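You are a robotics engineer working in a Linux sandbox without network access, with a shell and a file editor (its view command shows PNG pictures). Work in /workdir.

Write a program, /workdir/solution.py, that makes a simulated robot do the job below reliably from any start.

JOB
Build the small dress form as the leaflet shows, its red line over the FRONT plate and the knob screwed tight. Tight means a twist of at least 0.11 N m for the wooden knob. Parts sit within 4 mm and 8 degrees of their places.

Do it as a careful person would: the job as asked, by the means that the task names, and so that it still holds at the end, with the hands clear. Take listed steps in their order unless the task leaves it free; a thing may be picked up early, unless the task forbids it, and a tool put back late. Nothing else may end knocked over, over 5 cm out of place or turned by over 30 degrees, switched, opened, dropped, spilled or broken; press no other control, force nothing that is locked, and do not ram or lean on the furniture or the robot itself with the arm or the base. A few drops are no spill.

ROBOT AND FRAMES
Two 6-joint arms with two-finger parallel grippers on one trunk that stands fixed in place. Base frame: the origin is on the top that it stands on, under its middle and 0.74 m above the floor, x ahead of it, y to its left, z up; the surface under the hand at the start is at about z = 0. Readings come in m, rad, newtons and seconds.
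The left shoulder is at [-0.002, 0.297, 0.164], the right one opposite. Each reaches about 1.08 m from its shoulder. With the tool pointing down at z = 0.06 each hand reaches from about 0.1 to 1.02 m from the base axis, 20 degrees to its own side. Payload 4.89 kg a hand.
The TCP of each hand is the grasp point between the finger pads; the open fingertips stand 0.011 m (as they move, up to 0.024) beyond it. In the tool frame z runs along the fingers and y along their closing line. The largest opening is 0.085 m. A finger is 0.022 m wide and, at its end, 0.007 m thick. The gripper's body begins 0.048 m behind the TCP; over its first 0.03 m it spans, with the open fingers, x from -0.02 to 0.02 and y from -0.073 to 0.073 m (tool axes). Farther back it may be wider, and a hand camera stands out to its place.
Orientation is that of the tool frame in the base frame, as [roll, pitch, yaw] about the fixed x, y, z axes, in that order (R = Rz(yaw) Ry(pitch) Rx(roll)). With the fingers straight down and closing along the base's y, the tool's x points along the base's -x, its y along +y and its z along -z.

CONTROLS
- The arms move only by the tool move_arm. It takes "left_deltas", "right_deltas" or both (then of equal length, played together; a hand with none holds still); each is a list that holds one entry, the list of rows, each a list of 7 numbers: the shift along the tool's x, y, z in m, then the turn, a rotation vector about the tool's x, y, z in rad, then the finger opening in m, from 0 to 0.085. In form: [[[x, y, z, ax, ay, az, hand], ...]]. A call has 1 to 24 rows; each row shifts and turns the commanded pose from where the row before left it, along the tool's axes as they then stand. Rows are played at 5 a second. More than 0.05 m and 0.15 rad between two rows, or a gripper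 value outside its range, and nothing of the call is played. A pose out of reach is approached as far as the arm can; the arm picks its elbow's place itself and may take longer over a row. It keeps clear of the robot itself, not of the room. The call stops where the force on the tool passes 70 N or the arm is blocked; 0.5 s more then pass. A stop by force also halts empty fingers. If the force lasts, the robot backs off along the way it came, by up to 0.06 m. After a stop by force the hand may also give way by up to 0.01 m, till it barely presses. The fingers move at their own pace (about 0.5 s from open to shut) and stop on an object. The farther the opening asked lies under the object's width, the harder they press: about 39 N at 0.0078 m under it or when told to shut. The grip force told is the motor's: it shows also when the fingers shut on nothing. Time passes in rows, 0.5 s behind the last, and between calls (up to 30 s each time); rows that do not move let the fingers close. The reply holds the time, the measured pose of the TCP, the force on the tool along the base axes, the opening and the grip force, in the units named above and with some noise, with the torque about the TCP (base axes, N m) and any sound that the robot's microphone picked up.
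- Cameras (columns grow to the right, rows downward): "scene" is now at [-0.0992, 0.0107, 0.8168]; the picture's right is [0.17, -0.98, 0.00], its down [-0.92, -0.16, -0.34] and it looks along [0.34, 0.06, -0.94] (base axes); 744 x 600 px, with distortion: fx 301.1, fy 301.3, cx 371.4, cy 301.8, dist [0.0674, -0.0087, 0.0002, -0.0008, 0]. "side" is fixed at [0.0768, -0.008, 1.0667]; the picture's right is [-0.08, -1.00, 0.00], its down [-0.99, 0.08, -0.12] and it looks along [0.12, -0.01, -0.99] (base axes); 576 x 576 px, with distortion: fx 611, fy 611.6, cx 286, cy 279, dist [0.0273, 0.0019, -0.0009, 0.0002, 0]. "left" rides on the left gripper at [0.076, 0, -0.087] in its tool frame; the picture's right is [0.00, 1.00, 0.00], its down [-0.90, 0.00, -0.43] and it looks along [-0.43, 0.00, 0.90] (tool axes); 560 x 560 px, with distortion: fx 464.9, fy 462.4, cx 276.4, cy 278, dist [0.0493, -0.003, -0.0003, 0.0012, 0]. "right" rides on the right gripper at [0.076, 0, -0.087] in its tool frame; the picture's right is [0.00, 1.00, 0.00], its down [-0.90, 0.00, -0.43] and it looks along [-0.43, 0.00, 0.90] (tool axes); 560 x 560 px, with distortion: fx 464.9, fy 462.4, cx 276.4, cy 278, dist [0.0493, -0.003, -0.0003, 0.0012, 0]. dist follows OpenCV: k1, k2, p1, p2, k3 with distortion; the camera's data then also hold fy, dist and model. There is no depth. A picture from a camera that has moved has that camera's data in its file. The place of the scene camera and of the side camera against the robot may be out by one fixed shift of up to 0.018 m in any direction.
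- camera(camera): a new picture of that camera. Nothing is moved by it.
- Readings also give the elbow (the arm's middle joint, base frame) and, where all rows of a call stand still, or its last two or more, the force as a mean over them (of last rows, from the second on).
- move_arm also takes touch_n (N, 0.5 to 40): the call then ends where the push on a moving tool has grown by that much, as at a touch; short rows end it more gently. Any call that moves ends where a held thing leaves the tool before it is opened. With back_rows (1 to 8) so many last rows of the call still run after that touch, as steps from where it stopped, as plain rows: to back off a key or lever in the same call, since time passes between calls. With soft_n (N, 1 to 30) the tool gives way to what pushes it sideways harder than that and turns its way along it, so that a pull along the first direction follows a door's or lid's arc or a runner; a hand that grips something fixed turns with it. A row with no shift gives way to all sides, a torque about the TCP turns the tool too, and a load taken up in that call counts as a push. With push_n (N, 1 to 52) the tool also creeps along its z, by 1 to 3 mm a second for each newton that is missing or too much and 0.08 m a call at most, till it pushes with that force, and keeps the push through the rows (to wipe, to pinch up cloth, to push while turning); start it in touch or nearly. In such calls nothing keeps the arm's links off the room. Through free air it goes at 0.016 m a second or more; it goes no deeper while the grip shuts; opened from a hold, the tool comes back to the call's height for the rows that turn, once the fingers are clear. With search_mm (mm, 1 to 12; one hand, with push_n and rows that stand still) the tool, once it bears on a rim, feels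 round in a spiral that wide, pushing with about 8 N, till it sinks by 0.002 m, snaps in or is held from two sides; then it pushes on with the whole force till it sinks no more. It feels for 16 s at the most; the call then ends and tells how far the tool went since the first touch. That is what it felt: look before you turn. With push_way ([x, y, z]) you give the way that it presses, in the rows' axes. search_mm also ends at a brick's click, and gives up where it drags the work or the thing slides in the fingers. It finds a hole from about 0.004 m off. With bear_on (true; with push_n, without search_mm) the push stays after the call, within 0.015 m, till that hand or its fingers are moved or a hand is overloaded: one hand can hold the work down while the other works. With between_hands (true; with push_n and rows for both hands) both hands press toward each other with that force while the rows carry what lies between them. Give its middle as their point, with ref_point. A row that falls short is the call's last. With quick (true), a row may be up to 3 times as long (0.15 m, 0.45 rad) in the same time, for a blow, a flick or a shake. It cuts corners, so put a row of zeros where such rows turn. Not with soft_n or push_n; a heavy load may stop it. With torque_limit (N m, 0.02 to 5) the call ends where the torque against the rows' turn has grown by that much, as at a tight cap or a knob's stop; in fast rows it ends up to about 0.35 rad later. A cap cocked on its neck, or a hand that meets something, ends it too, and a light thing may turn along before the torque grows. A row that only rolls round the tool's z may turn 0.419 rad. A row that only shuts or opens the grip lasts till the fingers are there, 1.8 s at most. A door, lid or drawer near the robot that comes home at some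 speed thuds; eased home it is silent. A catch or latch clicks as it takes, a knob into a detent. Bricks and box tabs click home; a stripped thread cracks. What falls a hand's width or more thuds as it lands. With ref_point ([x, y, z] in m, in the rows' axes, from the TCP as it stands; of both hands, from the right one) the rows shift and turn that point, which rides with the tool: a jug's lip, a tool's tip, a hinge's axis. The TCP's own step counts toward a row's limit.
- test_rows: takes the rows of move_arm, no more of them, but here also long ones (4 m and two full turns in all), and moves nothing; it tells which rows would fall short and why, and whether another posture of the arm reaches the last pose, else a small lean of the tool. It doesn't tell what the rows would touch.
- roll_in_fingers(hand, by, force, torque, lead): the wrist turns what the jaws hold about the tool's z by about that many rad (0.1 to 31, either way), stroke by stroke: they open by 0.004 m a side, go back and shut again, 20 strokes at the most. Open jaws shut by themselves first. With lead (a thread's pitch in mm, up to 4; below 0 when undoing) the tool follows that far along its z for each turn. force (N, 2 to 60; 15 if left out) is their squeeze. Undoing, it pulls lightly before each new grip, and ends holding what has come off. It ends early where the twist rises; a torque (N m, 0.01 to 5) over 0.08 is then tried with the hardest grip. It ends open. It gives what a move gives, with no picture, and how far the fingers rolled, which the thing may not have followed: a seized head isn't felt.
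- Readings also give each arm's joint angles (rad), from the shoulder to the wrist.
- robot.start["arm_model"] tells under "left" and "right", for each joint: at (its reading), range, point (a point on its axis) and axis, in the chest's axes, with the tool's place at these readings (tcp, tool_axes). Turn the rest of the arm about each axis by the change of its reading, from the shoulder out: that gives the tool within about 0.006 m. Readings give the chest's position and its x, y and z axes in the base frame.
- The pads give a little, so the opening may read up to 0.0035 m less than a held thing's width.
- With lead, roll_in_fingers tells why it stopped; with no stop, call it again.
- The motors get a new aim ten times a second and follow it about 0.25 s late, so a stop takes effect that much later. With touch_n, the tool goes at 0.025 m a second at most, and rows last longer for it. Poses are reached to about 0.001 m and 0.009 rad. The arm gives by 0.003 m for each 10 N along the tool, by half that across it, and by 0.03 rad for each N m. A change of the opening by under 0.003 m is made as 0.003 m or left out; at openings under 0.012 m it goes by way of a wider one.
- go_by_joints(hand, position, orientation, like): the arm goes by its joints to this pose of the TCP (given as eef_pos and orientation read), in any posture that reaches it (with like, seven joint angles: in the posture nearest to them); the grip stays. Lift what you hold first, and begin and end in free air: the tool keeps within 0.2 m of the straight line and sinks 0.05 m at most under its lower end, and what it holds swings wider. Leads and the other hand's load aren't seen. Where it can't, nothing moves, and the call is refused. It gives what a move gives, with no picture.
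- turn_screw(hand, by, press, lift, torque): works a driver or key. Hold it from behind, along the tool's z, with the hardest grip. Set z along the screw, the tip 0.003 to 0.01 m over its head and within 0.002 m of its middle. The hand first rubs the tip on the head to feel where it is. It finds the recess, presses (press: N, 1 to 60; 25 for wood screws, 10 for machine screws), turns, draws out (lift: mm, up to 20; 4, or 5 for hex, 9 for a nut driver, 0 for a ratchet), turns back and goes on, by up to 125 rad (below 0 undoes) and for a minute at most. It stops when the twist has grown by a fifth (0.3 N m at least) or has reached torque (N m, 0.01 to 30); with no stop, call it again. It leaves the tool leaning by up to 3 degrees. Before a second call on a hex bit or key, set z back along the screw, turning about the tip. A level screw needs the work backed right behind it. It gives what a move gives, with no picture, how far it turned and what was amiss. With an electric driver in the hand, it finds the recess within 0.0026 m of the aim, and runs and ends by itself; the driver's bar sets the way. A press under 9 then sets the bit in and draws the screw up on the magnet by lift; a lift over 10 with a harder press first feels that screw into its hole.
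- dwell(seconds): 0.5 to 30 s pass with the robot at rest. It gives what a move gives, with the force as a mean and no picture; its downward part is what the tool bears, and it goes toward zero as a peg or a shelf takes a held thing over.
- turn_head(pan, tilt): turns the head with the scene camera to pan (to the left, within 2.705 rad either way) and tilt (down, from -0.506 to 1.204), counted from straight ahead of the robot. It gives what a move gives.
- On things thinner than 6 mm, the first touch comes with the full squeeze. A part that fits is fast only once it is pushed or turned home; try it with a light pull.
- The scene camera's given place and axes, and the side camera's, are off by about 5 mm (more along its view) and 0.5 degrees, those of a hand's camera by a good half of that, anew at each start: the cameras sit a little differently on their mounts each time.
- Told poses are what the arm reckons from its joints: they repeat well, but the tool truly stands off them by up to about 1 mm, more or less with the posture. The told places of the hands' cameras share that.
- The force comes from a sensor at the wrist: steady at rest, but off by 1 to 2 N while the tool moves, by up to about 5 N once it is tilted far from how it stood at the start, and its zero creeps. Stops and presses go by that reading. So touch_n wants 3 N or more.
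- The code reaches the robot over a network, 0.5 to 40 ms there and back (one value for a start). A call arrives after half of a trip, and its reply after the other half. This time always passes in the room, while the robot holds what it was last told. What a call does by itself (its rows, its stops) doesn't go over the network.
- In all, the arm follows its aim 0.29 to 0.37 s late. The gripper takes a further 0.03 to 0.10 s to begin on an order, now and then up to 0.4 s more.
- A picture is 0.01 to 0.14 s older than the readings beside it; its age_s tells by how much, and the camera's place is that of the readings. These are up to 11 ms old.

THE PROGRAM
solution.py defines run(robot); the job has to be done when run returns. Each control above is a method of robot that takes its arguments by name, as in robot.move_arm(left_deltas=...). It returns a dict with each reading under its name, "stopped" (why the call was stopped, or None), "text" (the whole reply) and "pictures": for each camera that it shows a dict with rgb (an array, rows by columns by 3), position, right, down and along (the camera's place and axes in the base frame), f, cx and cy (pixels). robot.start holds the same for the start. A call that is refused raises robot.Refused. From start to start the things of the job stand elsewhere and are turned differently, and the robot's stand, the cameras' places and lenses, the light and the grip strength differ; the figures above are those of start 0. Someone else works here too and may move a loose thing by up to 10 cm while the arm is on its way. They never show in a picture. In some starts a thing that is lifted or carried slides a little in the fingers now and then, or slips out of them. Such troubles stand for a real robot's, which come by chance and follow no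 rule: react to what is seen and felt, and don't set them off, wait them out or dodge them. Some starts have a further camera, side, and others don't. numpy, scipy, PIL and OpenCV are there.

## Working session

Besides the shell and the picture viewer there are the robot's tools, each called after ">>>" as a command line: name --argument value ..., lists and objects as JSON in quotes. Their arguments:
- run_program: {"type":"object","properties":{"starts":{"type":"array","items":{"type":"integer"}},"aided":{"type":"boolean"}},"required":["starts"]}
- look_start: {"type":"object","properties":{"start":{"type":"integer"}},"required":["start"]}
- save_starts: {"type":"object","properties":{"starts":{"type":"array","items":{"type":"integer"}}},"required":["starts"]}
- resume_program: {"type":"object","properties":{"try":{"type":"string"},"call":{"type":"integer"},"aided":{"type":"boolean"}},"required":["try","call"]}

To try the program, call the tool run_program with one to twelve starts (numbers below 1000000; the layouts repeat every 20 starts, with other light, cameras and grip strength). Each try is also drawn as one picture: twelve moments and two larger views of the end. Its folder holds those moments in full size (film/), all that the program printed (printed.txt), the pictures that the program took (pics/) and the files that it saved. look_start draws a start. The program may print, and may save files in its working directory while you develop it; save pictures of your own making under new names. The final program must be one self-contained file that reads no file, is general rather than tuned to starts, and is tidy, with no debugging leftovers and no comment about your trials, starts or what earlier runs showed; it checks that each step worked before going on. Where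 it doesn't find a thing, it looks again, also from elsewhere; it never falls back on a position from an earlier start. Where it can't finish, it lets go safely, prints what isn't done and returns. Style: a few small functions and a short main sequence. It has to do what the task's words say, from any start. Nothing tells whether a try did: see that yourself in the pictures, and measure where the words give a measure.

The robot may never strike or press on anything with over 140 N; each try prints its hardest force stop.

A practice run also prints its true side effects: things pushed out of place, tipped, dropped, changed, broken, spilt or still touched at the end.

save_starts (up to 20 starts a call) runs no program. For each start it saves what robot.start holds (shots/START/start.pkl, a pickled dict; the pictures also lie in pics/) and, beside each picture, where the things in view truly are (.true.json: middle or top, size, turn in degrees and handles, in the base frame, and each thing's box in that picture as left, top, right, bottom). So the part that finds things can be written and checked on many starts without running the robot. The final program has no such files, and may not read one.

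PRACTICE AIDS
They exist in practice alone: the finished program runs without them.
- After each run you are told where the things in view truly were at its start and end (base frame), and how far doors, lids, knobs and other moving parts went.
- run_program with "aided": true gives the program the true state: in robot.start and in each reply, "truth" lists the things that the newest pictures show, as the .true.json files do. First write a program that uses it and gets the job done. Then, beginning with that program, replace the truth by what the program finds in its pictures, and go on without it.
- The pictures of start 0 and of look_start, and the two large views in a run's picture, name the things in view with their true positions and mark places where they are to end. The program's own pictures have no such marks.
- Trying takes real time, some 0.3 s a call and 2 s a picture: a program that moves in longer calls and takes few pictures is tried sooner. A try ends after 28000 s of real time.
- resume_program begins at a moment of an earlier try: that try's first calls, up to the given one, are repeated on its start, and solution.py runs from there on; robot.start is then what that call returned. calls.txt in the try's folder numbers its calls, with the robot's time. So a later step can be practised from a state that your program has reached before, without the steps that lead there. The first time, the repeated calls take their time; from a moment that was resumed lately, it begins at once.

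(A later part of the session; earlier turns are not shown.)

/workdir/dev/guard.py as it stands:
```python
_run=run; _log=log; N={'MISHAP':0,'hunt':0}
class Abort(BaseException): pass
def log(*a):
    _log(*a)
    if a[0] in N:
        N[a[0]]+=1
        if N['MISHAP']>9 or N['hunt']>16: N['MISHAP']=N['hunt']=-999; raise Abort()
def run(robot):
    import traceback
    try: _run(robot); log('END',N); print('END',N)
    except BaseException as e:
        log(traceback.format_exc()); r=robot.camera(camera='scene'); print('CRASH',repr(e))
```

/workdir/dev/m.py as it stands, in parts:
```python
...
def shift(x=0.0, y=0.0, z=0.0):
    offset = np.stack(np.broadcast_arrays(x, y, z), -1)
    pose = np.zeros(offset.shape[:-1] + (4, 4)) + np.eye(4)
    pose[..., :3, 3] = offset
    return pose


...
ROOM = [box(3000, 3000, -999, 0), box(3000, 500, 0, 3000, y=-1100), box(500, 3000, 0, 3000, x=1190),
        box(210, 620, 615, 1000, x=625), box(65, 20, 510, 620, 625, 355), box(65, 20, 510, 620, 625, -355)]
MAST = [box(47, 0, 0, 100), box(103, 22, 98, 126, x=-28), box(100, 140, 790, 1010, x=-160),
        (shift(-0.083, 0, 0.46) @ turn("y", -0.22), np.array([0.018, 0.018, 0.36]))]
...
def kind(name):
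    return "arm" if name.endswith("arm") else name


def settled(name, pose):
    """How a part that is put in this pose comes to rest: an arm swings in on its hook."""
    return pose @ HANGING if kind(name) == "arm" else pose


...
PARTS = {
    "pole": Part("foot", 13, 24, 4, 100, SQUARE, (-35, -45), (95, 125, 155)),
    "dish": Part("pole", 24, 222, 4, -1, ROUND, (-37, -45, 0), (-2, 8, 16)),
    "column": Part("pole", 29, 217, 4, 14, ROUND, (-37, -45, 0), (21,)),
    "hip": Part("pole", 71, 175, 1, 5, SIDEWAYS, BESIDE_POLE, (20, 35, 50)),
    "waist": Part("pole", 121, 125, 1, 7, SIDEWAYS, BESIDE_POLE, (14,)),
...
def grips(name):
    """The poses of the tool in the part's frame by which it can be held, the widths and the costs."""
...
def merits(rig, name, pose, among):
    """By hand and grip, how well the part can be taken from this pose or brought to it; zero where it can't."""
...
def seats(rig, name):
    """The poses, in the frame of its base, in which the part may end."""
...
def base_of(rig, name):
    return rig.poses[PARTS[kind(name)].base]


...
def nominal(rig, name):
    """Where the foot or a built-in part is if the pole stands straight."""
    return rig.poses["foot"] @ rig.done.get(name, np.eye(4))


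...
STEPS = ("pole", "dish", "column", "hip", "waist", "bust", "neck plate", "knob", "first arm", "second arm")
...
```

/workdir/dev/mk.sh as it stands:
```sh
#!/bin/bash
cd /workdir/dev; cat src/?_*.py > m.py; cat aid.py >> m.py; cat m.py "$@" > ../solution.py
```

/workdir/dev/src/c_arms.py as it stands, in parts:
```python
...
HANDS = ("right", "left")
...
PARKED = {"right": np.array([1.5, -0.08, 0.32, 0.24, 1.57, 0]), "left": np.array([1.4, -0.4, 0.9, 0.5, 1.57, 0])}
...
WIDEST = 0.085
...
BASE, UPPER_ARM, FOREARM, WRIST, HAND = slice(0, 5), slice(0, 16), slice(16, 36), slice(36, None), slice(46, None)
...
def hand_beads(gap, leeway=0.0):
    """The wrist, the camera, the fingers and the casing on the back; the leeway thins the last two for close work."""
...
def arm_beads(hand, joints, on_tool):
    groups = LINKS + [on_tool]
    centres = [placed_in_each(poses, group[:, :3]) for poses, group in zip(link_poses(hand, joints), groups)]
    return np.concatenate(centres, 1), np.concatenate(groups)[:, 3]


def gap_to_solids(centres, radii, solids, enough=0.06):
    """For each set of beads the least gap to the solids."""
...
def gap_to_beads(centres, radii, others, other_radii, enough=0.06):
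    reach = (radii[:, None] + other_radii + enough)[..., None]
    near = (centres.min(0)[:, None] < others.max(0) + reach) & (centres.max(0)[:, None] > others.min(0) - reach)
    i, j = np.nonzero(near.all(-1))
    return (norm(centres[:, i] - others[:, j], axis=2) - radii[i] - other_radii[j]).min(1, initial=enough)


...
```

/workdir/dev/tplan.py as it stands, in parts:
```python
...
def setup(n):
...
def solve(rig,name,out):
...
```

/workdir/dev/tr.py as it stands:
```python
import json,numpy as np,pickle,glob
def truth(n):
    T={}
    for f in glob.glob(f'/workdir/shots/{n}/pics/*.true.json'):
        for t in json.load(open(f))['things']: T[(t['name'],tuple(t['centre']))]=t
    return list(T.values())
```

```bash
cd /workdir/dev; cat src/f_plan* src/g_find*
```

```text
# ------------------------------------------------------------------------------------------ choosing how to hold

@dataclass
class Part:
    base: str           # what it goes onto
    seat: float         # its height there, in mm
    depth: float        # how far it slides to get there
    turns: int          # in how many ways it fits
    lowest: float       # how far down on it the fingers usually come
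    headings: tuple     # of the tool in its frame, in degrees: the pads lie on flats
    tilts: tuple        # of the tool, the best first
    holds: tuple        # the heights at which it can be held in any other way


SQUARE, ROUND, SIDEWAYS = (0, 180, 90, 270), tuple(np.arange(16) * 22.5 + 11.25), (0, 180)
BESIDE_POLE = (-36, -31, -45, -22, 65, 55, 0, 15, -12, 30)
PARTS = {
    "pole": Part("foot", 13, 24, 4, 100, SQUARE, (-35, -45), (95, 125, 155)),
    "dish": Part("pole", 24, 222, 4, -1, ROUND, (-37, -45, 0), (-2, 8, 16)),
    "column": Part("pole", 29, 217, 4, 14, ROUND, (-37, -45, 0), (21,)),
    "hip": Part("pole", 71, 175, 1, 5, SIDEWAYS, BESIDE_POLE, (20, 35, 50)),
    "waist": Part("pole", 121, 125, 1, 7, SIDEWAYS, BESIDE_POLE, (14,)),
    "bust": Part("pole", 149, 97, 1, 62, SQUARE + ROUND, (0, -12), (12, 26, 75)),
    "neck plate": Part("pole", 225, 21, 4, 2, ROUND, (0, -12), (-6, -2, 5, 12, 16)),
    "knob": Part("pole", 235, 11, 6, 6, ROUND, (0,), (14, 19)),
    "arm": Part("bust", 56.3, 17.5, 2, -28, (165, 195, 15, 345), (0, 15, -15, 30, -30), (-20, -50, -75)),
}
ASIDE = {-31: -7, -22: -9, 55: 8}       # by tilt: how far beside the bore the fingers hold, to clear the pole
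STANDING = ("dish", "column", "hip", "waist", "bust", "neck plate", "knob")
BACK, LIFT, HOVER, PLAY = 0.05, 0.045, 0.06, 0.016


def usual_holds(name):
    """Where the pads are, in the part's frame, to take it upright from above, and what each way costs."""
    part = PARTS[name]
    for rank, tilt in enumerate(part.tilts):
        for heading in part.headings:
            on_shoulders = name == "bust" and heading not in SIDEWAYS
            height = part.lowest + 4 * on_shoulders + 11 * abs(np.sin(np.radians(tilt))) + 9 * np.cos(np.radians(tilt))
            hook_side = np.cos(np.radians(heading)) if name == "arm" else 0
            aside = ASIDE.get(tilt, 0) + 3 * hook_side
            pads = turn("z", np.radians(heading)) @ shift(aside * MM, 0, height * MM) @ pointing(0, np.radians(tilt))
            yield pads, rank + 3 * (hook_side > 0) + 5 * on_shoulders


def other_holds(name):
    """Ways to hold the part from any side, with the pads more or less far over it."""
    part = PARTS[name]
    for heading in {"arm": range(15, 360, 30), "hip": SQUARE, "waist": SQUARE, "bust": SQUARE}.get(name, part.headings):
        for tilt in range(-180, 180, 15):
            for height in part.holds:
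                for short in (0, 5, 9, 14):
                    pads = shift(z=height * MM) @ pointing(*np.radians([heading, tilt])) @ shift(z=-short * MM)
                    yield pads, 20 + short


def span_between(points, pads, margin=0.0):
    """How far the points reach toward the one and the other pad."""
    x, y, z = placed(inv(pads), points).T
    inside = y[(abs(x) < 0.011 + margin) & (z > -0.028 - margin) & (z < 0.009 + margin)]
    return np.array([inside.min(initial=1), inside.max(initial=-1)])


@cache
def grips(name):
    """The poses of the tool in the part's frame by which it can be held, the widths and the costs."""
    points, rows = surface(name), []
    tree = cKDTree(points)
    for pads, cost in [*usual_holds(name), *other_holds(name)]:
        span = span_between(points, pads)
        width = round(span[1] - span[0], 3)
        if 0.008 < width < WIDEST - 0.006:
            tool = pads @ shift(0, span.mean(), 0.009 - tip_reach(width))
            taper = np.diff(span_between(points, pads, 0.002) - span_between(points, pads, -0.003))[0]
            hand = hand_beads(width + 0.002)
            if cost < 20 or taper < 0.005 and (tree.query(placed(tool, hand[:, :3]))[0] > hand[:, 3] - 0.001).all():
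                rows.append((tool, width, cost + 1000 * taper * (cost >= 20)))
    return [np.array(column) for column in zip(*rows)]


def room_for(rig, hand, name, tools, widths, rise):
    """For each tool pose the room that the arm has in coming there from behind and in rising from it."""
    tools = np.array(tools)
    stations = [tools @ shift(z=-BACK), tools] + [shift(z=z) @ tools for z in np.linspace(0, rise, 4)[1:]]
    joints = joints_for(hand, np.stack(stations, 1)).reshape(len(tools), -1, 6)
    for failed in rig.shunned:
        joints[norm((tools - failed) * [0.04, 0.04, 0.04, 1], axis=(1, 2)) < 0.025] = np.nan
    solids, room = rig.solids(without=[name]), np.zeros(len(tools))
    for i in np.nonzero(abs(np.diff(joints, axis=1)).max((1, 2)) < 0.7)[0]:
        on_tool = np.r_[hand_beads(min(widths[i] + PLAY, WIDEST), 0.008), hand_beads(widths[i], 0.008)]
        gaps = clearance(hand, joints[i], on_tool, solids)
        room[i] = (gaps.min() > 0.0095) * np.minimum(gaps, 0.03).mean()
    return room


def rise_from(rig, name, pose):
    """How far a part has to be lifted from this pose to be free."""
    return LIFT if seat_under(rig, name, pose, 0.012) is None else PARTS[kind(name)].depth * MM + HOVER


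def is_handy(name, pose):
    """Which grips on the part in this pose come from above and stay off the table."""
    tools, widths, _ = grips(kind(name))
    x, y, z, height = (pose @ tools)[:, 2].T
    tips = height + z * tip_reach(widths) - 0.011 * abs(x) - (widths + PLAY) / 2 * abs(y)
    return (z < 0.1) & (abs(y) < 0.6) & (tips > 0.001) & (height - 0.115 * z > 0.05)


def merits(rig, name, pose, among):
    """By hand and grip, how well the part can be taken from this pose or brought to it; zero where it can't."""
    tools, widths, costs = grips(kind(name))
    tools, table = pose @ tools, np.zeros((len(HANDS), len(tools)))
    for row, hand, chosen in zip(table, HANDS, (among + table > 0) & is_handy(name, pose)):
        if chosen.any():
            row[chosen] = room_for(rig, hand, name, tools[chosen], widths[chosen], rise_from(rig, name, pose))
    return table * 0.95 ** costs


def seats(rig, name):
    """The poses, in the frame of its base, in which the part may end."""
    part = PARTS[kind(name)]
    poses = turn("z", np.arange(part.turns) * 2 * PI / part.turns) @ shift(z=part.seat * MM)
    if kind(name) == "arm":
        taken = [seat[0, 3] for other, seat in rig.done.items() if kind(other) == "arm"]
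        return [pose for pose in poses @ shift(x=58.4 * MM) if all(pose[0, 3] * x < 0 for x in taken)]
    return list(poses)


def base_of(rig, name):
    return rig.poses[PARTS[kind(name)].base]


def seat_under(rig, name, pose, within):
    """The seat that lies under this pose and is turned most like it, if there is one."""
    near = [seat for seat in seats(rig, name) if norm((base_of(rig, name) @ seat - pose)[:2, 3]) < within]
    return min(near, key=lambda seat: norm((base_of(rig, name) @ seat - pose)[:3, :3]), default=None)


def free_places(rig, name, rests):
    """Poses, in no order, in which the part could rest on the bare table."""
    for k, (x, y, yaw) in enumerate(rig.random.uniform([0.12, -0.42, 0], [0.45, 0.42, 2 * PI], (1200, 3))):
        pose = shift(x, y) @ turn("z", yaw) @ rests[k % len(rests)]
        part = part_beads(name, pose)
        if gap_to_solids(part[None, :, :3], part[:, 3], rig.solids(without=[name]) + MAST)[0] > 0.02:
            yield pose


def stopovers(rig, name, taking, rests, onward):
    """Some free places to which the part can be brought, and from which one of the onward grips can take it."""
    rests = [rest for rest in rests if (taking * is_handy(name, rest)).any() and (onward * is_handy(name, rest)).any()]
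    offers = []
    for place in free_places(rig, name, rests) if rests else ():
        table = taking * merits(rig, name, place, taking)
        if table.any():
            table *= (onward * merits(rig, name, place, onward)).max()
        if table.any():
            offers.append((table, place, False))
        if len(offers) == 10:
            break
    return offers


def options(rig, name):
    """Lists of offers, the most direct first: merits by hand and grip, where to go, and whether that is the seat."""
    pose, usual = rig.poses[name], grips(kind(name))[2] < 20

    def putting(among):
        return [(merits(rig, name, base_of(rig, name) @ seat, among), seat) for seat in seats(rig, name)]

    seating = np.max([table for table, _ in putting(usual if name in STANDING else True)], 0)
    for among in (usual, ~usual):
        taking = merits(rig, name, pose, among)
        if among is usual or name not in STANDING:
            yield [(taking * table, seat, True) for table, seat in putting(taking)]
        if name in STANDING:
            yield stopovers(rig, name, taking, [np.eye(4)], seating)
    onward = is_handy(name, np.eye(4)) if name in STANDING else seating
    for rests in (on_its_side(name), [lying(name, 90, roll) for roll in (90, 270)], [resting(name, pose)]):
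        yield stopovers(rig, name, taking, rests, onward)
    yield stopovers(rig, name, taking, [resting(name, pose)], is_handy(name, pose))


def plan(rig, name):
    """The hand, the number of the grip, where to go and whether that is the seat."""
    for offers in options(rig, name):
        table = np.array([offer[0] * [[1 + 0.1 * (hand == rig.hand)] for hand in HANDS] for offer in offers])
        log("plan", name, len(offers), (table > 0).sum())
        if table.any():
            table *= 1 + rig.whim * rig.random.random(table.shape)
            offer, hand, grip = np.unravel_index(np.argmax(table), table.shape)
            return HANDS[hand], grip, *offers[offer][1:]
    rig.shunned.clear()
    raise Mishap("no grip suits")


# ---------------------------------------------------------------------------------------------- finding the things

SEEN, SURE = 0.55, 0.7      # the least support of a thing that is really there, and more than chance gives
UPRIGHT = np.array([4 * MM, 4 * MM, 0, 0, 0, 0.04])
ON_TABLE = np.array([4 * MM, 4 * MM, 0.5 * MM, 0.004, 0.004, 0.04])
LOOSE = np.array([4 * MM, 4 * MM, 4 * MM, 0.15, 0.15, 0.15])
SPINNING = np.array([0.5 * MM, 0.5 * MM, 0.5 * MM, 0.005, 0.005, 0.25])
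IN_HAND = np.array([2.5 * MM, 1 * MM, 2.5 * MM, 0.01, 0.06, 0.015])
WOBBLE = np.array([1.5 * MM, 1.5 * MM, 0.6 * MM, 0.015, 0.015, 0.025])
SEATED = np.array([3 * MM, 3 * MM, 3 * MM, 0.02, 0.02, 0.04])
OVERVIEW = [np.array([0.25, y, 0]) for y in (-0.25, 0, 0.25)]
REGIONS = [np.array([x, y, 0]) for x in (0.15, 0.4) for y in (0, 0.28, -0.28)]
SPOTS = [np.array([x, y, 0]) for x in (0.08, 0.26, 0.44, 0.6) for y in np.arange(-0.45, 0.46, 0.18)]


def relocate(rig, views, name, slack, least=SEEN):
    """Corrects the known pose of a part from the views; tells whether it is there."""
    pose, score = locate(views, name, rig.poses[name], slack, shift(*middle(name, rig.poses[name])))
    log("relocate", name, to_twist(inv(rig.poses[name]) @ pose) * 1000, score, has_its_colour(views, name, pose))
    if score < least or not has_its_colour(views, name, pose):
        return False
    rig.poses[name] = pose
    return True


def best_of(views, name, poses, slack, is_possible=lambda pose: True):
    """The one of these rough poses that fits best, corrected, and its score."""
    fits = [fit(views, name, pose, slack, shift(*middle(name, pose)), reaches=(14, 9, 6, 4, 2.5, 2))[0] for pose in poses]
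    scores = [is_possible(pose) * (support(views, name, pose) + 0.15 * red_line(views, name, pose)) for pose in fits]
    return max(zip(fits, scores), key=lambda found: found[1], default=(None, 0))


def could_lie(rig, name, pose, leeway=0.0):
    """Whether a part in this pose would be neither in the air nor inside of something."""
    points = placed(pose, surface(name))
    gaps = gap_to_solids(points[:, None], np.zeros(1), rig.solids(without=[name]) + MAST + ROOM)
    is_borne = points[:, 2].min() < 0.03 or seat_under(rig, name, pose, 0.012) is not None
    return is_borne and gaps.min() < 0.006 + leeway and (gaps < -0.002 - leeway).mean() < 0.12


def inspect(rig, name, guess):
    """Looks closely at a part that is known only roughly; gives its pose and the score."""
    rig.poses[name] = guess
    views = rig.look_at(middle(name, guess), 0.18, 3, (28, 14, 42, -25), through=[name])
    del rig.poses[name]
    centre = shift(*middle(name, np.eye(4)))
    turned_over = [guess @ centre @ turn("z", spin) @ turn("x", flip) @ inv(centre)
                   for spin in (0, PI) for flip in (0, PI)]
    fits = [locate(views, name, pose, LOOSE, shift(*middle(name, pose)))[0] for pose in turned_over]
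    fits = [locate(views, name, pose, SPINNING, pose)[0] for pose in fits]
    pose, score = best_of(views, name, fits, LOOSE, lambda pose: could_lie(rig, name, pose))
    log("inspect", name, to_twist(pose) * 1000, score, has_its_colour(views, name, pose))
    return pose, score * has_its_colour(views, name, pose)


def guesses(rig, name):
    """Rough poses of a lost part: where it came from, on top of its base, or on the table, the nearest first."""
    seat, last = seat_under(rig, name, rig.lost[name], 0.03), middle(name, rig.lost[name]) * [1, 1, 0]
    if 0 < norm(rig.lost[name] - rig.former[name]) and norm((rig.lost[name] - rig.former[name])[:2, 3]) < 0.02:
        yield rig.former[name]
    if seat is not None:
        yield base_of(rig, name) @ seat @ shift(z=max(PARTS[kind(name)].depth - 11, 7) * MM)
    rests = [lying(name, tilt, roll) for tilt in range(0, 360, 30) for roll in (0, 90)]
    for spot in [last] + sorted(SPOTS, key=lambda other: norm(other - last)):
        try:
            views = rig.look_at(spot + 0.03 * UP, 0.3, 2, (14, 0, -15, 28), through=rig.poses)
        except Mishap:
            continue
        poses = [pose for pose in search(views, name, spot + 0.004 * UP, 0.11, rests, 60)
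                 if could_lie(rig, name, pose, 0.004) and has_its_colour(views, name, pose)]
        pose, score = best_of(views, name, poses[:16], LOOSE, lambda pose: could_lie(rig, name, pose, 0.002))
        log("hunt", name, spot, len(poses), score, pose if pose is None else to_twist(pose) * 1000)
        if score > SEEN - 0.1:
            yield pose


def hunt(rig, name):
    """Searches for a lost part till it is found beyond doubt, or else takes the best find."""
    finds = []
    for guess in guesses(rig, name):
        finds.append(inspect(rig, name, guess))
        if finds[-1][1] > SURE:
            break
    pose, score = max(finds, key=lambda found: found[1], default=(None, 0))
    if score < SEEN:
        raise Mishap("it is nowhere to be seen")
    rig.poses[name] = pose
    del rig.lost[name]


def is_there(rig, name):
    """Looks at a part where it is thought to be, and if need be again from other sides."""
    if rig.poses[name][2, 2] < 0.99:
        rig.poses[name], score = inspect(rig, name, rig.poses[name])
        return score > SURE
    point = middle(name, rig.poses[name])
    return (relocate(rig, rig.look_at(point, 0.18, through=[name]), name, ON_TABLE)
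            or relocate(rig, rig.look_at(point, 0.2, 2, (28, 14, 42), through=[name]), name, ON_TABLE))


def seek(rig, views, carrier, spots, least):
    """Finds the leaflet, a board or the foot near one of the spots; tells whether it is there."""
    views, shape, found = [view.only("fingers") for view in views], rig.laden(carrier), []
    for spot in spots:
        found.append(best_of(views, shape, search(views, shape, spot, 0.15, [np.eye(4)], 4), 3 * UPRIGHT))
        if found[-1][1] > 0.78:
            break
    pose, score = max(found, key=lambda item: item[1])
    log("seek", carrier, to_twist(pose) * 1000, np.array([item[1] for item in found]))
    if score > least:
        rig.place(carrier, pose)
    return score > least


def calibrate(rig, hand):
    """Finds how the hand's camera sits on its mount, from views of the foot from several sides."""
    foot = rig.poses["foot"]
    views = rig.look_at(placed(foot, 0.03 * UP), 0.16, 4, (28, 0, 14, -15, 40), [hand], ["foot"])
    rig.poses["foot"], rig.corrections[hand] = fit(views, "foot", foot, UPRIGHT, foot, reaches=(20, 14, 10, 7, 5, 3, 2),
                                                   camera_slack=[3 * MM] * 3 + [0.006] * 3)
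    log("calibrate", hand, len(views), to_twist(rig.corrections[hand]) * 1000, to_twist(rig.poses["foot"]) * 1000)


def look_over(rig, carrier):
    """Looks more closely at a board or the foot, and searches for the parts that are missing on it."""
    shape, pose = rig.laden(carrier), rig.poses[carrier]
    views = rig.look_at(middle(carrier, pose), 0.3, 2, (14, 0, 28, -15), through=rig.poses)
    fits = [locate([view.only("fingers") for view in views], shape, pose @ turn("z", k * PI / 2), UPRIGHT, pose)
            for k in range(4 if carrier == "foot" else 1)]
    log("look over", carrier, np.array([f[1] for f in fits]), to_twist(inv(pose) @ fits[0][0]) * 1000)
    rig.place(carrier, max(fits, key=lambda item: item[1])[0])
    for name in PEGS.get(carrier, ()):
        if name in rig.loads[carrier] and not (relocate(rig, views, name, ON_TABLE / 3, 0.65) or is_there(rig, name)):
            rig.lost[name] = rig.remove(name)
            hunt(rig, name)


def survey(rig):
    """Finds everything on the table, first from high up and then from nearer."""
    views, missing = [], list(rig.loads)
    for slants, least in (((0, 14, -15), SEEN + 0.1), ((28, 14), SEEN)):
        views += [view for spot in OVERVIEW for view in rig.look_at(spot, 0.52, 1, slants, through=rig.poses)]
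        missing = [carrier for carrier in missing if not seek(rig, views, carrier, REGIONS, least)]
        if not missing:
            break
    else:
        raise Mishap(f"the {missing[0]} is nowhere to be seen")
    rig.unseen = []
    for hand in sorted(HANDS, key=lambda hand: hand != rig.hand):
        calibrate(rig, hand)
    for carrier in ("foot", *PEGS):
        look_over(rig, carrier)


def follow(rig, carrier):
    """Looks from high up whether a board or the foot has been moved, and if so finds it again."""
    pose = rig.poses[carrier]
    views = rig.look_at(pose[:3, 3], 0.45, 2, through=rig.poses)
    nearby, score = locate([view.only("fingers") for view in views], rig.laden(carrier), pose, UPRIGHT, pose)
    log("follow", carrier, to_twist(inv(pose) @ nearby) * 1000, score)
    if seek(rig, views, carrier, [pose[:3, 3]], max(score + 0.1, SEEN)):
        look_over(rig, carrier)
    elif score > SEEN:
        rig.place(carrier, nearby)


def find(rig, name):
    """Makes sure where a part is, even if it has fallen or been moved."""
    for board in PEGS:
        if name in rig.loads[board]:
            if not rig.whim and is_there(rig, name):
                return
            follow(rig, board)
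    if name in rig.poses and not is_there(rig, name):
        rig.lost[name] = rig.remove(name)
    if name in rig.lost:
        hunt(rig, name)


def clear_the_view(rig):
    """Raises each hand over everything on the table, draws it out from under the shelf and parks it."""
    rig.unseen = UNSEEN
    for rig.hand in sorted(HANDS, key=lambda hand: rig.now[f"{hand}_eef_pos"][0]):
        for x in (0.58, 0.33):
            rig.slide(shift(min(x - rig.tool[0, 3], 0), 0, max(0.295 - rig.tool[2, 3], 0)) @ rig.tool, 0.02)
        rig.park()


def nominal(rig, name):
    """Where the foot or a built-in part is if the pole stands straight."""
    return rig.poses["foot"] @ rig.done.get(name, np.eye(4))


def locate_base(rig, views, name):
    """Corrects the pose of what a part goes onto, and of all that is built with it, unless it is out of sight."""
    if sum(len(outline(view, name, rig.poses[name])[0]) for view in views) < 30:
        log("base out of sight")
        return
    slack = ON_TABLE / 2 if name == "foot" else WOBBLE
    pose, score = locate(views, name, nominal(rig, name), slack, rig.poses["foot"] @ shift(z=0.025))
    log("base", name, to_twist(inv(nominal(rig, name)) @ pose) * 1000, score)
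    if score < SEEN - 0.1:
        raise Mishap(f"the {name} is not where it was")
    change = pose @ inv(rig.poses[name])
    for other in {name, *rig.done}:
        rig.poses[other] = change @ rig.poses[other]


def locate_in_hand(rig, view, name):
    pose, score = locate([view], name, rig.tool @ rig.held[name], IN_HAND, rig.tool @ shift(z=0.012))
    if score < SEEN + 0.15:
        pose, score = locate([view], name, pose, 3 * IN_HAND, rig.tool @ shift(z=0.012))
    if kind(name) == "arm":
        pose, score = locate([view], name, pose, SPINNING / 2, pose)
    log("in hand", name, to_twist(inv(rig.tool @ rig.held[name]) @ pose) * 1000, score)
    if score > SEEN - 0.1:
        rig.held[name] = inv(rig.tool) @ pose
        view.screens[name] = placed(pose, shape_of(name).faces)


def is_seated(rig, name, pose):
    """Looks from two sides whether the part sits in this pose, and notes where it is, or that it is lost."""
    last = rig.lost.pop(name, pose)
    rig.poses[name] = pose
    views = rig.look_at(middle(name, pose), 0.18, 2, (42, 28, 55), through=[name, "pole"])
    if not relocate(rig, views, name, SEATED):
        rig.lost[name] = last
        rig.remove(name)
        return False
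    miss, backward = to_twist(inv(pose) @ rig.poses[name]), rig.poses[name] @ turn("z", PI)
    log("seated", name, miss * 1000, red_line(views, name, rig.poses[name]), red_line(views, name, backward))
    if red_line(views, name, backward) > red_line(views, name, rig.poses[name]) + 0.6:
        rig.poses[name] = backward
        return False
    return norm(miss[:2]) < 0.01 and abs(miss[2]) < 0.003 and norm(miss[3:5]) < 0.1
```

```bash
cd /workdir/dev; cat src/h_job*; cat tplan.py; cat res.py; cat rv.py; cat e7.py
```

```text
# ---------------------------------------------------------------------------------------------------------- the job

STEPS = ("pole", "dish", "column", "hip", "waist", "bust", "neck plate", "knob", "first arm", "second arm")
NUDGES = [(0, 0), (0, 0), (1.2, 0), (-1.2, 0), (0, 1.2), (0, -1.2), (2.5, 0), (-2.5, 0)]
TWISTS = np.radians([0, 5, -5, 10, -10, 15, -15])
TIGHT = 0.15
TRIES = 14


def withdraw(rig):
    """Opens the fingers a little and backs away."""
    rig.held.clear()
    rig.set_opening(rig.gap + PLAY)
    rig.feel(rig.tool @ shift(z=-BACK), 0.005, 10)


def grasp(rig, name, hand, grip):
    in_part, width = (column[grip] for column in grips(kind(name))[:2])
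    log("take", name, hand, to_twist(in_part) * 1000, width)
    rig.shunned.append(rig.poses[name] @ in_part)
    rig.use(hand)
    rig.set_opening(width + PLAY)
    rig.reach(rig.poses[name] @ in_part @ shift(z=-BACK))
    if not relocate(rig, [rig.snap()], name, ON_TABLE / 2, SEEN - 0.1 * rig.whim):
        raise Mishap("it is not where it was")
    rig.tare = rig.load()
    rig.feel(rig.poses[name] @ in_part, 0.004, 7)
    if (inv(rig.tool) @ rig.poses[name] @ in_part)[2, 3] > 0.004:
        log("short by", to_twist(inv(rig.tool) @ rig.poses[name] @ in_part) * 1000)
        rig.feel(rig.tool @ shift(z=-BACK), 0.005, 10)
        raise Mishap("the fingers met something")
    rig.set_opening(width - 0.012)
    log("gap", rig.gap, rig.reading("grasp_force"), rig.reading("force"))
    if abs(rig.gap - width) > 0.005:
        withdraw(rig)
        raise Mishap("the fingers missed it")
    rig.shunned.pop()


def lift(rig, name):
    gripped, pose = rig.tool, rig.remove(name)
    rig.held[name] = inv(gripped) @ pose
    if kind(name) == "arm" and pose[2, 2] > 0.99:
        rig.slide(pose @ inv(HANGING) @ inv(rig.held[name]))
    if rig.feel(shift(z=rise_from(rig, name, pose)) @ rig.tool, 0.004, 15):
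        rig.feel(gripped, 0.002, 15)
        rig.poses[name] = pose
        withdraw(rig)
        raise Mishap("it did not come free")
    log("lifted", name, rig.gap, rig.load() - rig.tare)


def set_down(rig, name, place):
    rig.reach(shift(z=LIFT) @ place @ inv(rig.held[name]))
    locate_in_hand(rig, rig.snap(), name)
    rig.feel(shift(z=0.008) @ place @ inv(rig.held[name]), 0.004)
    touched = rig.feel(shift(z=-0.008) @ place @ inv(rig.held[name]), force=5)
    log("set down", touched, to_twist(inv(place) @ rig.tool @ rig.held[name]) * 1000)
    rig.poses[name] = shift(z=place[2, 3] - (rig.tool @ rig.held[name])[2, 3]) @ rig.tool @ rig.held[name]
    withdraw(rig)


def tool_over(rig, name, seat, height, x=0.0, y=0.0, twist=0.0):
    """The pose of the tool that holds the part so high over its seat, nudged and twisted."""
    return base_of(rig, name) @ seat @ shift(x * MM, y * MM, height) @ turn("z", twist) @ inv(rig.held[name])


def height_over(rig, name, seat):
    return (inv(base_of(rig, name) @ seat) @ rig.tool @ rig.held[name])[2, 3]


def peep_at(rig, base, above):
    """A pose of the tool beside this one from which the camera sees most of the base past the held part."""
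    angles = np.arange(8) * PI / 4
    tools = np.concatenate([above[None]] + [shift(r * np.cos(angles), r * np.sin(angles)) @ above for r in (0.04, 0.07)])
    lens = rig.snap().picture
    seen = [len(outline(View(lens, tool @ CAMERA, rig.screens(tool)), base, rig.poses[base])[0]) for tool in tools]
    log("peep", np.array(seen), rig.has_room(tools) * 1)
    return tools[np.argmax(np.minimum(seen, 0.8 * max(seen)) * rig.has_room(tools))]


def aim(rig, name, seat):
    """Brings the part over its seat, looking at both on the way."""
    part, views = PARTS[kind(name)], []
    rig.reach(peep_at(rig, part.base, tool_over(rig, name, seat, part.depth * MM + HOVER)))
    for is_last in (False, True):
        if is_last:
            rig.reach(tool_over(rig, name, seat, part.depth * MM + 0.035))
            rig.feel(tool_over(rig, name, seat, part.depth * MM + 0.012), 0.005)
        views.append(rig.snap())
        locate_in_hand(rig, views[-1], name)
        locate_base(rig, views, part.base)


def start_onto(rig, name, seat, nudge):
    """Feels whether the part goes onto its base; where it only catches part of the way, tries small twists."""
    depth = PARTS[kind(name)].depth * MM
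    for twist in TWISTS:
        rig.feel(tool_over(rig, name, seat, min(height_over(rig, name, seat), depth) + 0.004, *nudge, twist), 0.003)
        touched = rig.feel(tool_over(rig, name, seat, max(depth - 0.018, 0.003), *nudge, twist), force=6)
        height = height_over(rig, name, seat)
        log("try", nudge, twist, touched, height * 1000, rig.reading("force"))
        if not touched or height < (depth - 0.0015 if name == "knob" else 0.004):
            rig.held[name] = rig.held[name] @ turn("z", -twist)
            return True
        if height > depth - 0.004:
            break
    return False


def slide_home(rig, name, seat):
    """Lowers the part, giving way to its base; tells whether it has come down to its seat."""
    if height_over(rig, name, seat) > 0.01:
        rig.feel(tool_over(rig, name, seat, 0.005), 0.004, 12, soft_n=2)
    if height_over(rig, name, seat) < 0.012:
        rig.feel(tool_over(rig, name, seat, -0.006))
    log("seat", height_over(rig, name, seat) * 1000, rig.reading("force"))
    return height_over(rig, name, seat) < 0.008


def screw_tight(rig, seat):
    """Turns the knob, which is between the fingers and on its stud, till it is tight, and lets go."""
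    rig.held.clear()
    rig.poses["knob"] = base_of(rig, "knob") @ seat
    for _ in range(5):
        rig.now = rig.robot.roll_in_fingers(hand=rig.hand, by=20, force=30, torque=TIGHT, lead=1.25)
        log("rolled", rig.now.get("fingers rolled"), rig.now["stopped"], rig.tool[:3, 3] * 1000)
        rig.is_tight = "torque asked for" in str(rig.now["stopped"])
        if rig.is_tight:
            break
    withdraw(rig)


def put_on(rig, name, seat):
    """Puts the held part into its seat and lets go."""
    for nudge in NUDGES:
        aim(rig, name, seat)
        if start_onto(rig, name, seat, nudge):
            if name == "knob":
                return screw_tight(rig, seat)
            if slide_home(rig, name, seat):
                rig.poses[name] = settled(name, base_of(rig, name) @ seat)
                return withdraw(rig)
        rig.feel(tool_over(rig, name, seat, PARTS[kind(name)].depth * MM + 0.015), 0.004, 20, soft_n=2)
    raise Mishap("it would not go on")


def put_aside(rig, name):
    """Lays the held part on a free place of the table."""
    rests = [np.eye(4)] * 24 * (name in STANDING) + on_its_side(name)
    for place in free_places(rig, name, rests):
        tool = place @ inv(rig.held[name])
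        if room_for(rig, rig.hand, name, [tool], [rig.gap], LIFT)[0]:
            return set_down(rig, name, place)
    raise Mishap("there is no room to put it down")


def bring(rig, name):
    """Takes the part a stage on: to its seat, or to a place on the table where a better grip is to be had."""
    if rig.held:
        put_aside(rig, name)
        follow(rig, "foot")
    find(rig, name)
    seat = seat_under(rig, name, rig.poses[name], 0.006)
    hand, grip, end, is_seat = plan(rig, name)
    grasp(rig, name, hand, grip)
    if name == "knob" and seat is not None:
        return screw_tight(rig, seat)
    lift(rig, name)
    return put_on(rig, name, end) if is_seat else set_down(rig, name, end)


def is_built_in(rig, name):
    """If the part was last known over a seat, looks whether it sits there, and if so counts it as built in."""
    last = rig.poses.get(name, rig.lost.get(name))
    seat = None if rig.held else seat_under(rig, name, last, 0.03)
    if seat is None:
        return False
    place = rig.done.get(PARTS[kind(name)].base, np.eye(4)) @ settled(name, seat)
    if not is_seated(rig, name, rig.poses["foot"] @ place) or name == "knob" and not rig.is_tight:
        return False
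    rig.done[name] = shift(*place[:3, 3]) if name == "pole" else place
    rig.poses[name] = nominal(rig, name)
    return True


def build_in(rig, name):
    """Brings one part into its place, by as many tries as it takes, within reason."""
    rig.whim, trouble = 0, "it does not sit in its place"
    rig.done.pop(name, None)
    for _ in range(TRIES):
        try:
            if is_built_in(rig, name):
                return
            bring(rig, name)
        except (Mishap, rig.robot.Refused) as mishap:
            rig.whim, trouble = 1, mishap
            log("MISHAP", mishap)
            if name in rig.lost and rig.gap < WIDEST - 0.005:
                withdraw(rig)
    raise Mishap(f"the {name}: {trouble}")


def finish(rig):
    """Puts down what is still held and parks the hand."""
    try:
        for name in list(rig.held):
            put_aside(rig, name)
        rig.park()
    except (Mishap, rig.robot.Refused) as mishap:
        print(f"The hand could not be parked: {mishap}.")


def run(robot):
    rig = Rig(robot)
    try:
        clear_the_view(rig)
        survey(rig)
        for name in (*STEPS, "first arm"):      # the first arm is checked again once the second hangs
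            log("=====", name, rig.now["time"])
            build_in(rig, name)
    except (Mishap, robot.Refused) as mishap:
        print(f"Stopped at {mishap}. Not done: {', '.join(name for name in STEPS if name not in rig.done)}.")
    finish(rig)
import sys,time,pickle
from m import *
import m
from tr import truth
m.log=lambda *a:None
def setup(n):
    class R: start=pickle.load(open(f'../shots/{n}/start.pkl','rb'))
    rig=Rig(R); P=true_poses(truth(n))
    P['stand board']=P['dish']@shift(-.0347,-.0451,-.014)
    if 'body board' not in P: P['body board']=P['hip']@shift(.052,.0525,-.008)
    rig.poses={k:P[k] for k in('foot','leaflet','stand board','body board')}
    for b in PEGS: rig.poses.update({k:P[b]@T for k,T in on_pegs(b).items()})
    if n%20==0: rig.poses['bust']=P['bust']
    return rig
def solve(rig,name,out):
    try:
      for k in range(5):
        hand,g,seat,final=plan(rig,name); rig.hand=hand; G=grips(kind(name)); grip=G[0][g]; T=rig.poses[name]@grip
        out.append('%s %s%d/%d%s'%(name[:4],hand[0],np.degrees(np.arctan2(-T[0,1],T[1,1]))%360,round(np.degrees(np.arctan2(grip[2,0],-grip[2,2]))),'*' if G[2][g]>=20 else ''))
        if final: return seat
        rig.poses[name]=seat; out[-1]+=' >%.2f,%.2f%s'%(*seat[:2,3],'L' if seat[2,2]<.5 else '')
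    except Mishap: pass
    out.append(name[:5]+' XXXX'); return seats(rig,name)[0]
if __name__=='__main__':
  for n in map(int,sys.argv[1:]):
    rig=setup(n); out=[]; t=time.time()
    for name in STEPS:
        seat=solve(rig,name,out); rig.done[name]=shift(*seat[:3,3]) if name=='pole' else rig.done[PARTS[kind(name)].base]@settled(name,seat); rig.poses[name]=nominal(rig,name)
    print(n,'|'.join(out),'%.0fs'%(time.time()-t),flush=True)
# res.py RUN N : prints a snippet that restores the rig as at view N
import sys,glob,pickle,numpy as np
r,_,s=sys.argv[1].partition('.')
d=pickle.load(open(glob.glob(f'../runs/{int(r):03d}_start{s or "*"}')[0]+'/v%03d.pkl'%int(sys.argv[2]),'rb'))
L=lambda D:'{'+','.join('%r:np.array(%r)'%(k,np.round(v,7).tolist()) for k,v in D.items())+'}'
P=d['poses']
done=d['done'] if isinstance(d['done'],dict) else None
print(f'''
def restore(robot):
    rig=Rig(robot); rig.hand={d['hand']!r}; rig.poses={L(P)}; rig.held={L(d['held'])}; rig.corrections={L(d['corr'])}
    rig.lost={L(d.get('lost',{}))}
    rig.openings[rig.hand]=max({min(float(d['gap']),.085)}-0.012*bool(rig.held),0)
    if rig.openings[rig.hand]>0.083: rig.openings[rig.hand]=0.085
    for n in {list(d['done'])!r}:
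        seat=seat_under(rig,n,rig.poses[n],0.02)
        rig.done[n]=shift(*seat[:3,3]) if n=='pole' else rig.done[PARTS[kind(n)].base]@settled(n,seat)
    for b in PEGS:
        for n in list(rig.loads[b]):
            if n not in rig.poses or norm((rig.poses[b]@rig.loads[b][n]-rig.poses[n])[:3,3])>0.006: del rig.loads[b][n]
    rig.is_tight='knob' in rig.done
    COUNT[0]={int(sys.argv[2])}
    return rig
''')
# rv.py RUN out cols size n[:name,name][@zoomname] ... : overlays of believed poses on saved views
import sys,glob,pickle
from m import *
from mont import *
def rundir(run):
    r,_,s=str(run).partition('.'); return glob.glob(f'../runs/{int(r):03d}_start{s or "*"}')[0]
def load(run,n):
    d=pickle.load(open(rundir(run)+'/v%03d.pkl'%int(n),'rb'))
    pic=d['picture']; pic['rgb']=cv2.imdecode(pic['png'],1)
    things={**d['poses'],**{k:d['tool']@v for k,v in d['held'].items()}}
    scr={k:placed(T,SHAPES[kind(k)].faces) for k,T in things.items()}; scr['fingers']=placed(d['tool'],finger_faces(d['gap']))
    d['things']=things; d['view']=View(pic,d['pose'],scr); return d
def draw(v,things,size=560,centre=None,span=None,gamma=.75,step=3.0):
    if centre is None: c=np.array([280,280.]); w=560
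    else: c=v.project(centre); w=v.picture['f']*span/((centre-v.pose[:3,3])@v.pose[:3,2])
    k=size/w; M=np.array([[k,0,size/2-k*c[0]],[0,k,size/2-k*c[1]]])
    im=cv2.warpAffine(v.picture['rgb'],M,(size,size),flags=cv2.INTER_CUBIC); im=(255*(im/255.)**gamma).astype(np.uint8)
    for name,T in things.items():
        p,_=outline(v,name,T,max(step*2/k,1))
        for u in v.project(placed(T,p))@M[:,:2].T+M[:,2]: cv2.circle(im,tuple(map(int,np.round(u))),1,(0,255,255),-1) if size>700 else cv2.circle(im,tuple(map(int,np.round(u))),0,(0,255,255),-1)
    return Image.fromarray(im)
if __name__=='__main__':
    run,cols,size=sys.argv[1],int(sys.argv[2]),int(sys.argv[3]); ims=[]
    for a in sys.argv[4:]:
        a,_,z=a.partition('@'); n,_,names=a.partition(':'); d=load(run,n); th=d['things']
        sel=th if names=='*' else {k:T for k,T in th.items() if any(k.startswith(x) for x in names.split(',') if x)}
        c=s=None
        if z:
            z=z.split(','); k=[k for k in th if k.startswith(z[0])][0]; c=placed(th[k],np.array(list(map(float,z[2:5])) if len(z)>2 else [0,0,0.])*MM); s=float(z[1])*MM
        ims.append(draw(d['view'],sel,size,c,s))
    mont(ims,'../pics/a.png',cols)
def run(robot):
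    rig=restore(robot); name='hip'; seat=seats(rig,name)[0]; v=rig.snap(); locate_in_hand(rig,v,name); locate_base(rig,[v],'pole')
    held=rig.held[name].copy()
    def wrench(): return np.r_[rig.reading('force'),rig.reading('moment')*10]
    for err,opts in ((0.04,dict(touch_n=12)),(0.04,dict(touch_n=12,soft_n=2)),(-0.04,dict(touch_n=12,soft_n=2)),(0.07,dict(touch_n=12,soft_n=2)),(-0.04,dict(touch_n=12))):
        rig.held[name]=held@shift(z=.005)@from_twist(np.r_[0,0,0,inv(held)[:3,1]*err])@shift(z=-.005)
        rig.slide(tool_over(rig,name,seat,0.18)); w0=wrench(); log('--',err,opts,w0); way=[rig.tool]
        for h in (0.157,0.11,0.05):
            try: s=rig.play(between(rig.tool,tool_over(rig,name,seat,h),0.004,0.02),**opts)
            except robot.Refused as e: log('REFUSED',e); break
            rig.now=robot.dwell(seconds=0.5)
            log(h,s and s[:60],to_twist(inv(base_of(rig,name)@seat)@rig.tool@held)*1000,wrench()-w0); way.append(rig.tool)
            if s: break
        for T in way[::-1][1:]: rig.play(between(rig.tool,T,0.006,0.02),touch_n=15)
        v=rig.snap(); rig.held[name]=held; locate_in_hand(rig,v,name); locate_base(rig,[v],'pole'); held=rig.held[name].copy()
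```

```bash
cd /workdir/dev; export OMP_NUM_THREADS=1; ./mk.sh guard.py; python - <<'E' 2>&1 | head -60
import cProfile,pstats,time
from tplan import *
rig=setup(3); out=[]
def go():
    for name in STEPS:
        t=time.time()
        seat=solve(rig,name,out); rig.done[name]=shift(*seat[:3,3]) if name=='pole' else rig.done[PARTS[kind(name)].base]@settled(name,seat); rig.poses[name]=nominal(rig,name)
        print(name,len(grips(kind(name))[0]),'%.1f'%(time.time()-t))
cProfile.run('go()','/tmp/p'); print(out); pstats.Stats('/tmp/p').sort_stats('cumtime').print_stats(18)
E
```

```text
pole 788 8.0
dish 4048 3.4
column 1552 2.0
hip 630 1.2
waist 372 0.4
bust 650 1.2
neck plate 5952 3.4
knob 2848 34.0
first arm 2900 25.0
second arm 2900 9.7
['pole r178/-35', 'dish r211/-37', 'colu l99/-37', 'hip l269/15 >0.41,0.32', 'hip r1/-31', 'wais r269/-45', 'bust l269/0', 'neck r189/0', 'knob r76/15* >0.36,0.34', 'knob l170/0', 'firs l74/0', 'seco l254/0']
Sun Dec 27 19:38:29 2026    /tmp/p

         24359673 function calls in 88.281 seconds

   Ordered by: cumulative time
   List reduced from 169 to 18 due to restriction <18>

   ncalls  tottime  percall  cumtime  percall filename:lineno(function)
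        1    0.000    0.000   88.281   88.281 {built-in method builtins.exec}
        1    0.000    0.000   88.281   88.281 <string>:1(<module>)
        1    0.000    0.000   88.281   88.281 <stdin>:4(go)
       10    0.001    0.000   88.280    8.828 /workdir/dev/tplan.py:15(solve)
       12    0.003    0.000   88.279    7.357 /workdir/dev/m.py:1015(plan)
       27    0.003    0.000   88.275    3.269 /workdir/dev/m.py:995(options)
      154    0.038    0.000   79.731    0.518 /workdir/dev/m.py:941(merits)
      281    0.375    0.001   79.620    0.283 /workdir/dev/m.py:913(room_for)
    19017    0.765    0.000   77.964    0.004 /workdir/dev/m.py:368(clearance)
       24    0.001    0.000   46.890    1.954 /workdir/dev/m.py:999(putting)
    57051   27.489    0.000   42.370    0.001 /workdir/dev/m.py:361(gap_to_beads)
        3    0.001    0.000   25.749    8.583 /workdir/dev/m.py:980(stopovers)
    38200   15.132    0.000   24.715    0.001 /workdir/dev/m.py:346(gap_to_solids)
  2915164   17.997    0.000   17.997    0.000 {method 'reduce' of 'numpy.ufunc' objects}
   823701    0.463    0.000   14.849    0.000 {method 'all' of 'numpy.ndarray' objects}
    38034    0.509    0.000    9.540    0.000 /workdir/dev/m.py:340(arm_beads)
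        9    2.082    0.231    8.389    0.932 /workdir/dev/m.py:896(grips)
```

```bash
cd /workdir/dev; export OMP_NUM_THREADS=1; cat t27.py; cat > t28.py <<'E'
from tplan import *
def comps(hand,joints,on_tool,solids):
    other = HANDS[1 - HANDS.index(hand)]
    c, r = arm_beads(hand, joints, on_tool); moving = c[:, BASE.stop:], r[BASE.stop:]
    return np.array([gap_to_beads(c, r, *arm_beads(other, PARKED[other], hand_beads(WIDEST))).min(),
                    gap_to_beads(c[:, WRIST], r[WRIST], c[:, UPPER_ARM], r[UPPER_ARM]).min(),
                    gap_to_beads(c[:, HAND], r[HAND], c[:, FOREARM], r[FOREARM]).min(),
                    gap_to_solids(*moving, MAST).min(),gap_to_solids(*moving, ROOM).min(),gap_to_solids(*moving,solids).min()])*1000
for n in map(int,sys.argv[1:]):
    rig=setup(n)
    for name in STEPS[:8]:
        if name in('hip','knob','column'):
            tools,widths,costs=grips(name); usual=costs<20
            tk=merits(rig,name,rig.poses[name],usual); pt=np.max([merits(rig,name,base_of(rig,name)@s,usual) for s in seats(rig,name)],0)
            if not (tk*pt).any(): print(n,name,'at',rig.poses[name][:2,3],'foot',rig.poses['foot'][:2,3],'take',(tk>0).sum(1),'put',(pt>0).sum(1),'both',(tk*pt>0).sum(1))
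        seat=seats(rig,name)[0]; rig.done[name]=shift(*seat[:3,3]) if name=='pole' else rig.done[PARTS[kind(name)].base]@settled(name,seat); rig.poses[name]=nominal(rig,name)
E
python t28.py $(seq 0 19)
```

```text
from rv import *
def parts(hand,Q,on,poses,name):
    other=HANDS[1-HANDS.index(hand)]; c,r=arm_beads(hand,Q,on); mv=c[:,5:],r[5:]
    co,ro=arm_beads(other,PARKED[other],hand_beads(WIDEST)); dd=norm(c[0][:,None]-co[0][None],axis=2)-r[:,None]-ro
    d={'other':gap_to_beads(c,r,co,ro),'self':gap_to_beads(c[:,WRIST],r[WRIST],c[:,UPPER_ARM],r[UPPER_ARM]),
       'fore':gap_to_beads(c[:,HAND],r[HAND],c[:,FOREARM],r[FOREARM]),'mast':gap_to_solids(*mv,MAST),'room':gap_to_solids(*mv,ROOM)}
    return {k:round(v[0]*1000) for k,v in d.items()},np.unravel_index(dd.argmin(),dd.shape)
if __name__=='__main__':
  for n,z in ((int(sys.argv[1]),0.040),(int(sys.argv[2]),0.022)):
    d=load('18.8',n); T=d['tool']@shift(z=z); print(parts(d['hand'],joints_for(d['hand'],T),hand_beads(0.044),d['poses'],'column'))
0 knob at [0.064 0.159] foot [0.173 0.028] take [0 0] put [16 16] both [0 0]
1 knob at [0.056 0.16 ] foot [0.146 0.018] take [0 0] put [16 16] both [0 0]
2 hip at [ 0.09  -0.168] foot [ 0.141 -0.008] take [1 3] put [0 2] both [0 0]
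2 knob at [0.064 0.159] foot [ 0.141 -0.008] take [0 0] put [16 16] both [0 0]
3 hip at [ 0.078 -0.184] foot [ 0.146 -0.012] take [1 2] put [1 3] both [0 0]
3 knob at [0.061 0.163] foot [ 0.146 -0.012] take [0 0] put [16 16] both [0 0]
4 hip at [ 0.079 -0.183] foot [ 0.143 -0.026] take [1 1] put [3 7] both [0 0]
5 hip at [ 0.067 -0.157] foot [0.174 0.019] take [2 2] put [8 4] both [0 0]
6 hip at [ 0.079 -0.187] foot [0.154 0.   ] take [1 1] put [2 7] both [0 0]
6 knob at [0.064 0.159] foot [0.154 0.   ] take [0 0] put [16 16] both [0 0]
7 hip at [ 0.051 -0.177] foot [0.169 0.014] take [0 3] put [5 4] both [0 0]
7 knob at [0.064 0.159] foot [0.169 0.014] take [0 0] put [16 16] both [0 0]
8 column at [0.066 0.305] foot [ 0.146 -0.027] take [0 0] put [28 32] both [0 0]
8 hip at [ 0.104 -0.187] foot [ 0.146 -0.027] take [0 2] put [1 3] both [0 0]
8 knob at [0.052 0.172] foot [ 0.146 -0.027] take [0 0] put [16 16] both [0 0]
9 column at [0.066 0.308] foot [ 0.157 -0.025] take [0 0] put [28 32] both [0 0]
9 hip at [ 0.143 -0.193] foot [ 0.157 -0.025] take [2 3] put [4 5] both [0 0]
10 hip at [ 0.083 -0.155] foot [0.168 0.003] take [2 3] put [2 8] both [0 0]
11 hip at [ 0.103 -0.16 ] foot [0.138 0.028] take [2 5] put [4 2] both [0 0]
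11 knob at [0.064 0.159] foot [0.138 0.028] take [0 0] put [16 16] both [0 0]
12 hip at [ 0.071 -0.176] foot [ 0.162 -0.038] take [1 1] put [5 6] both [0 0]
13 column at [0.071 0.303] foot [ 0.151 -0.006] take [0 0] put [32 32] both [0 0]
13 hip at [ 0.248 -0.275] foot [ 0.151 -0.006] take [7 4] put [2 7] both [0 0]
13 knob at [0.066 0.169] foot [ 0.151 -0.006] take [0 0] put [16 16] both [0 0]
14 hip at [ 0.071 -0.177] foot [ 0.158 -0.026] take [1 1] put [2 7] both [0 0]
15 column at [0.068 0.303] foot [0.143 0.024] take [0 0] put [24 16] both [0 0]
15 knob at [0.063 0.169] foot [0.143 0.024] take [0 0] put [16 16] both [0 0]
16 hip at [ 0.088 -0.182] foot [0.139 0.008] take [1 3] put [4 2] both [0 0]
16 knob at [0.054 0.165] foot [0.139 0.008] take [0 0] put [16 16] both [0 0]
17 hip at [ 0.074 -0.156] foot [ 0.169 -0.01 ] take [2 2] put [6 4] both [0 0]
17 knob at [0.064 0.159] foot [ 0.169 -0.01 ] take [0 0] put [16 16] both [0 0]
18 hip at [ 0.092 -0.16 ] foot [ 0.147 -0.003] take [2 3] put [1 3] both [0 0]
18 knob at [0.06  0.162] foot [ 0.147 -0.003] take [0 0] put [16 16] both [0 0]
19 hip at [ 0.107 -0.16 ] foot [0.182 0.011] take [3 3] put [2 9] both [0 0]
```

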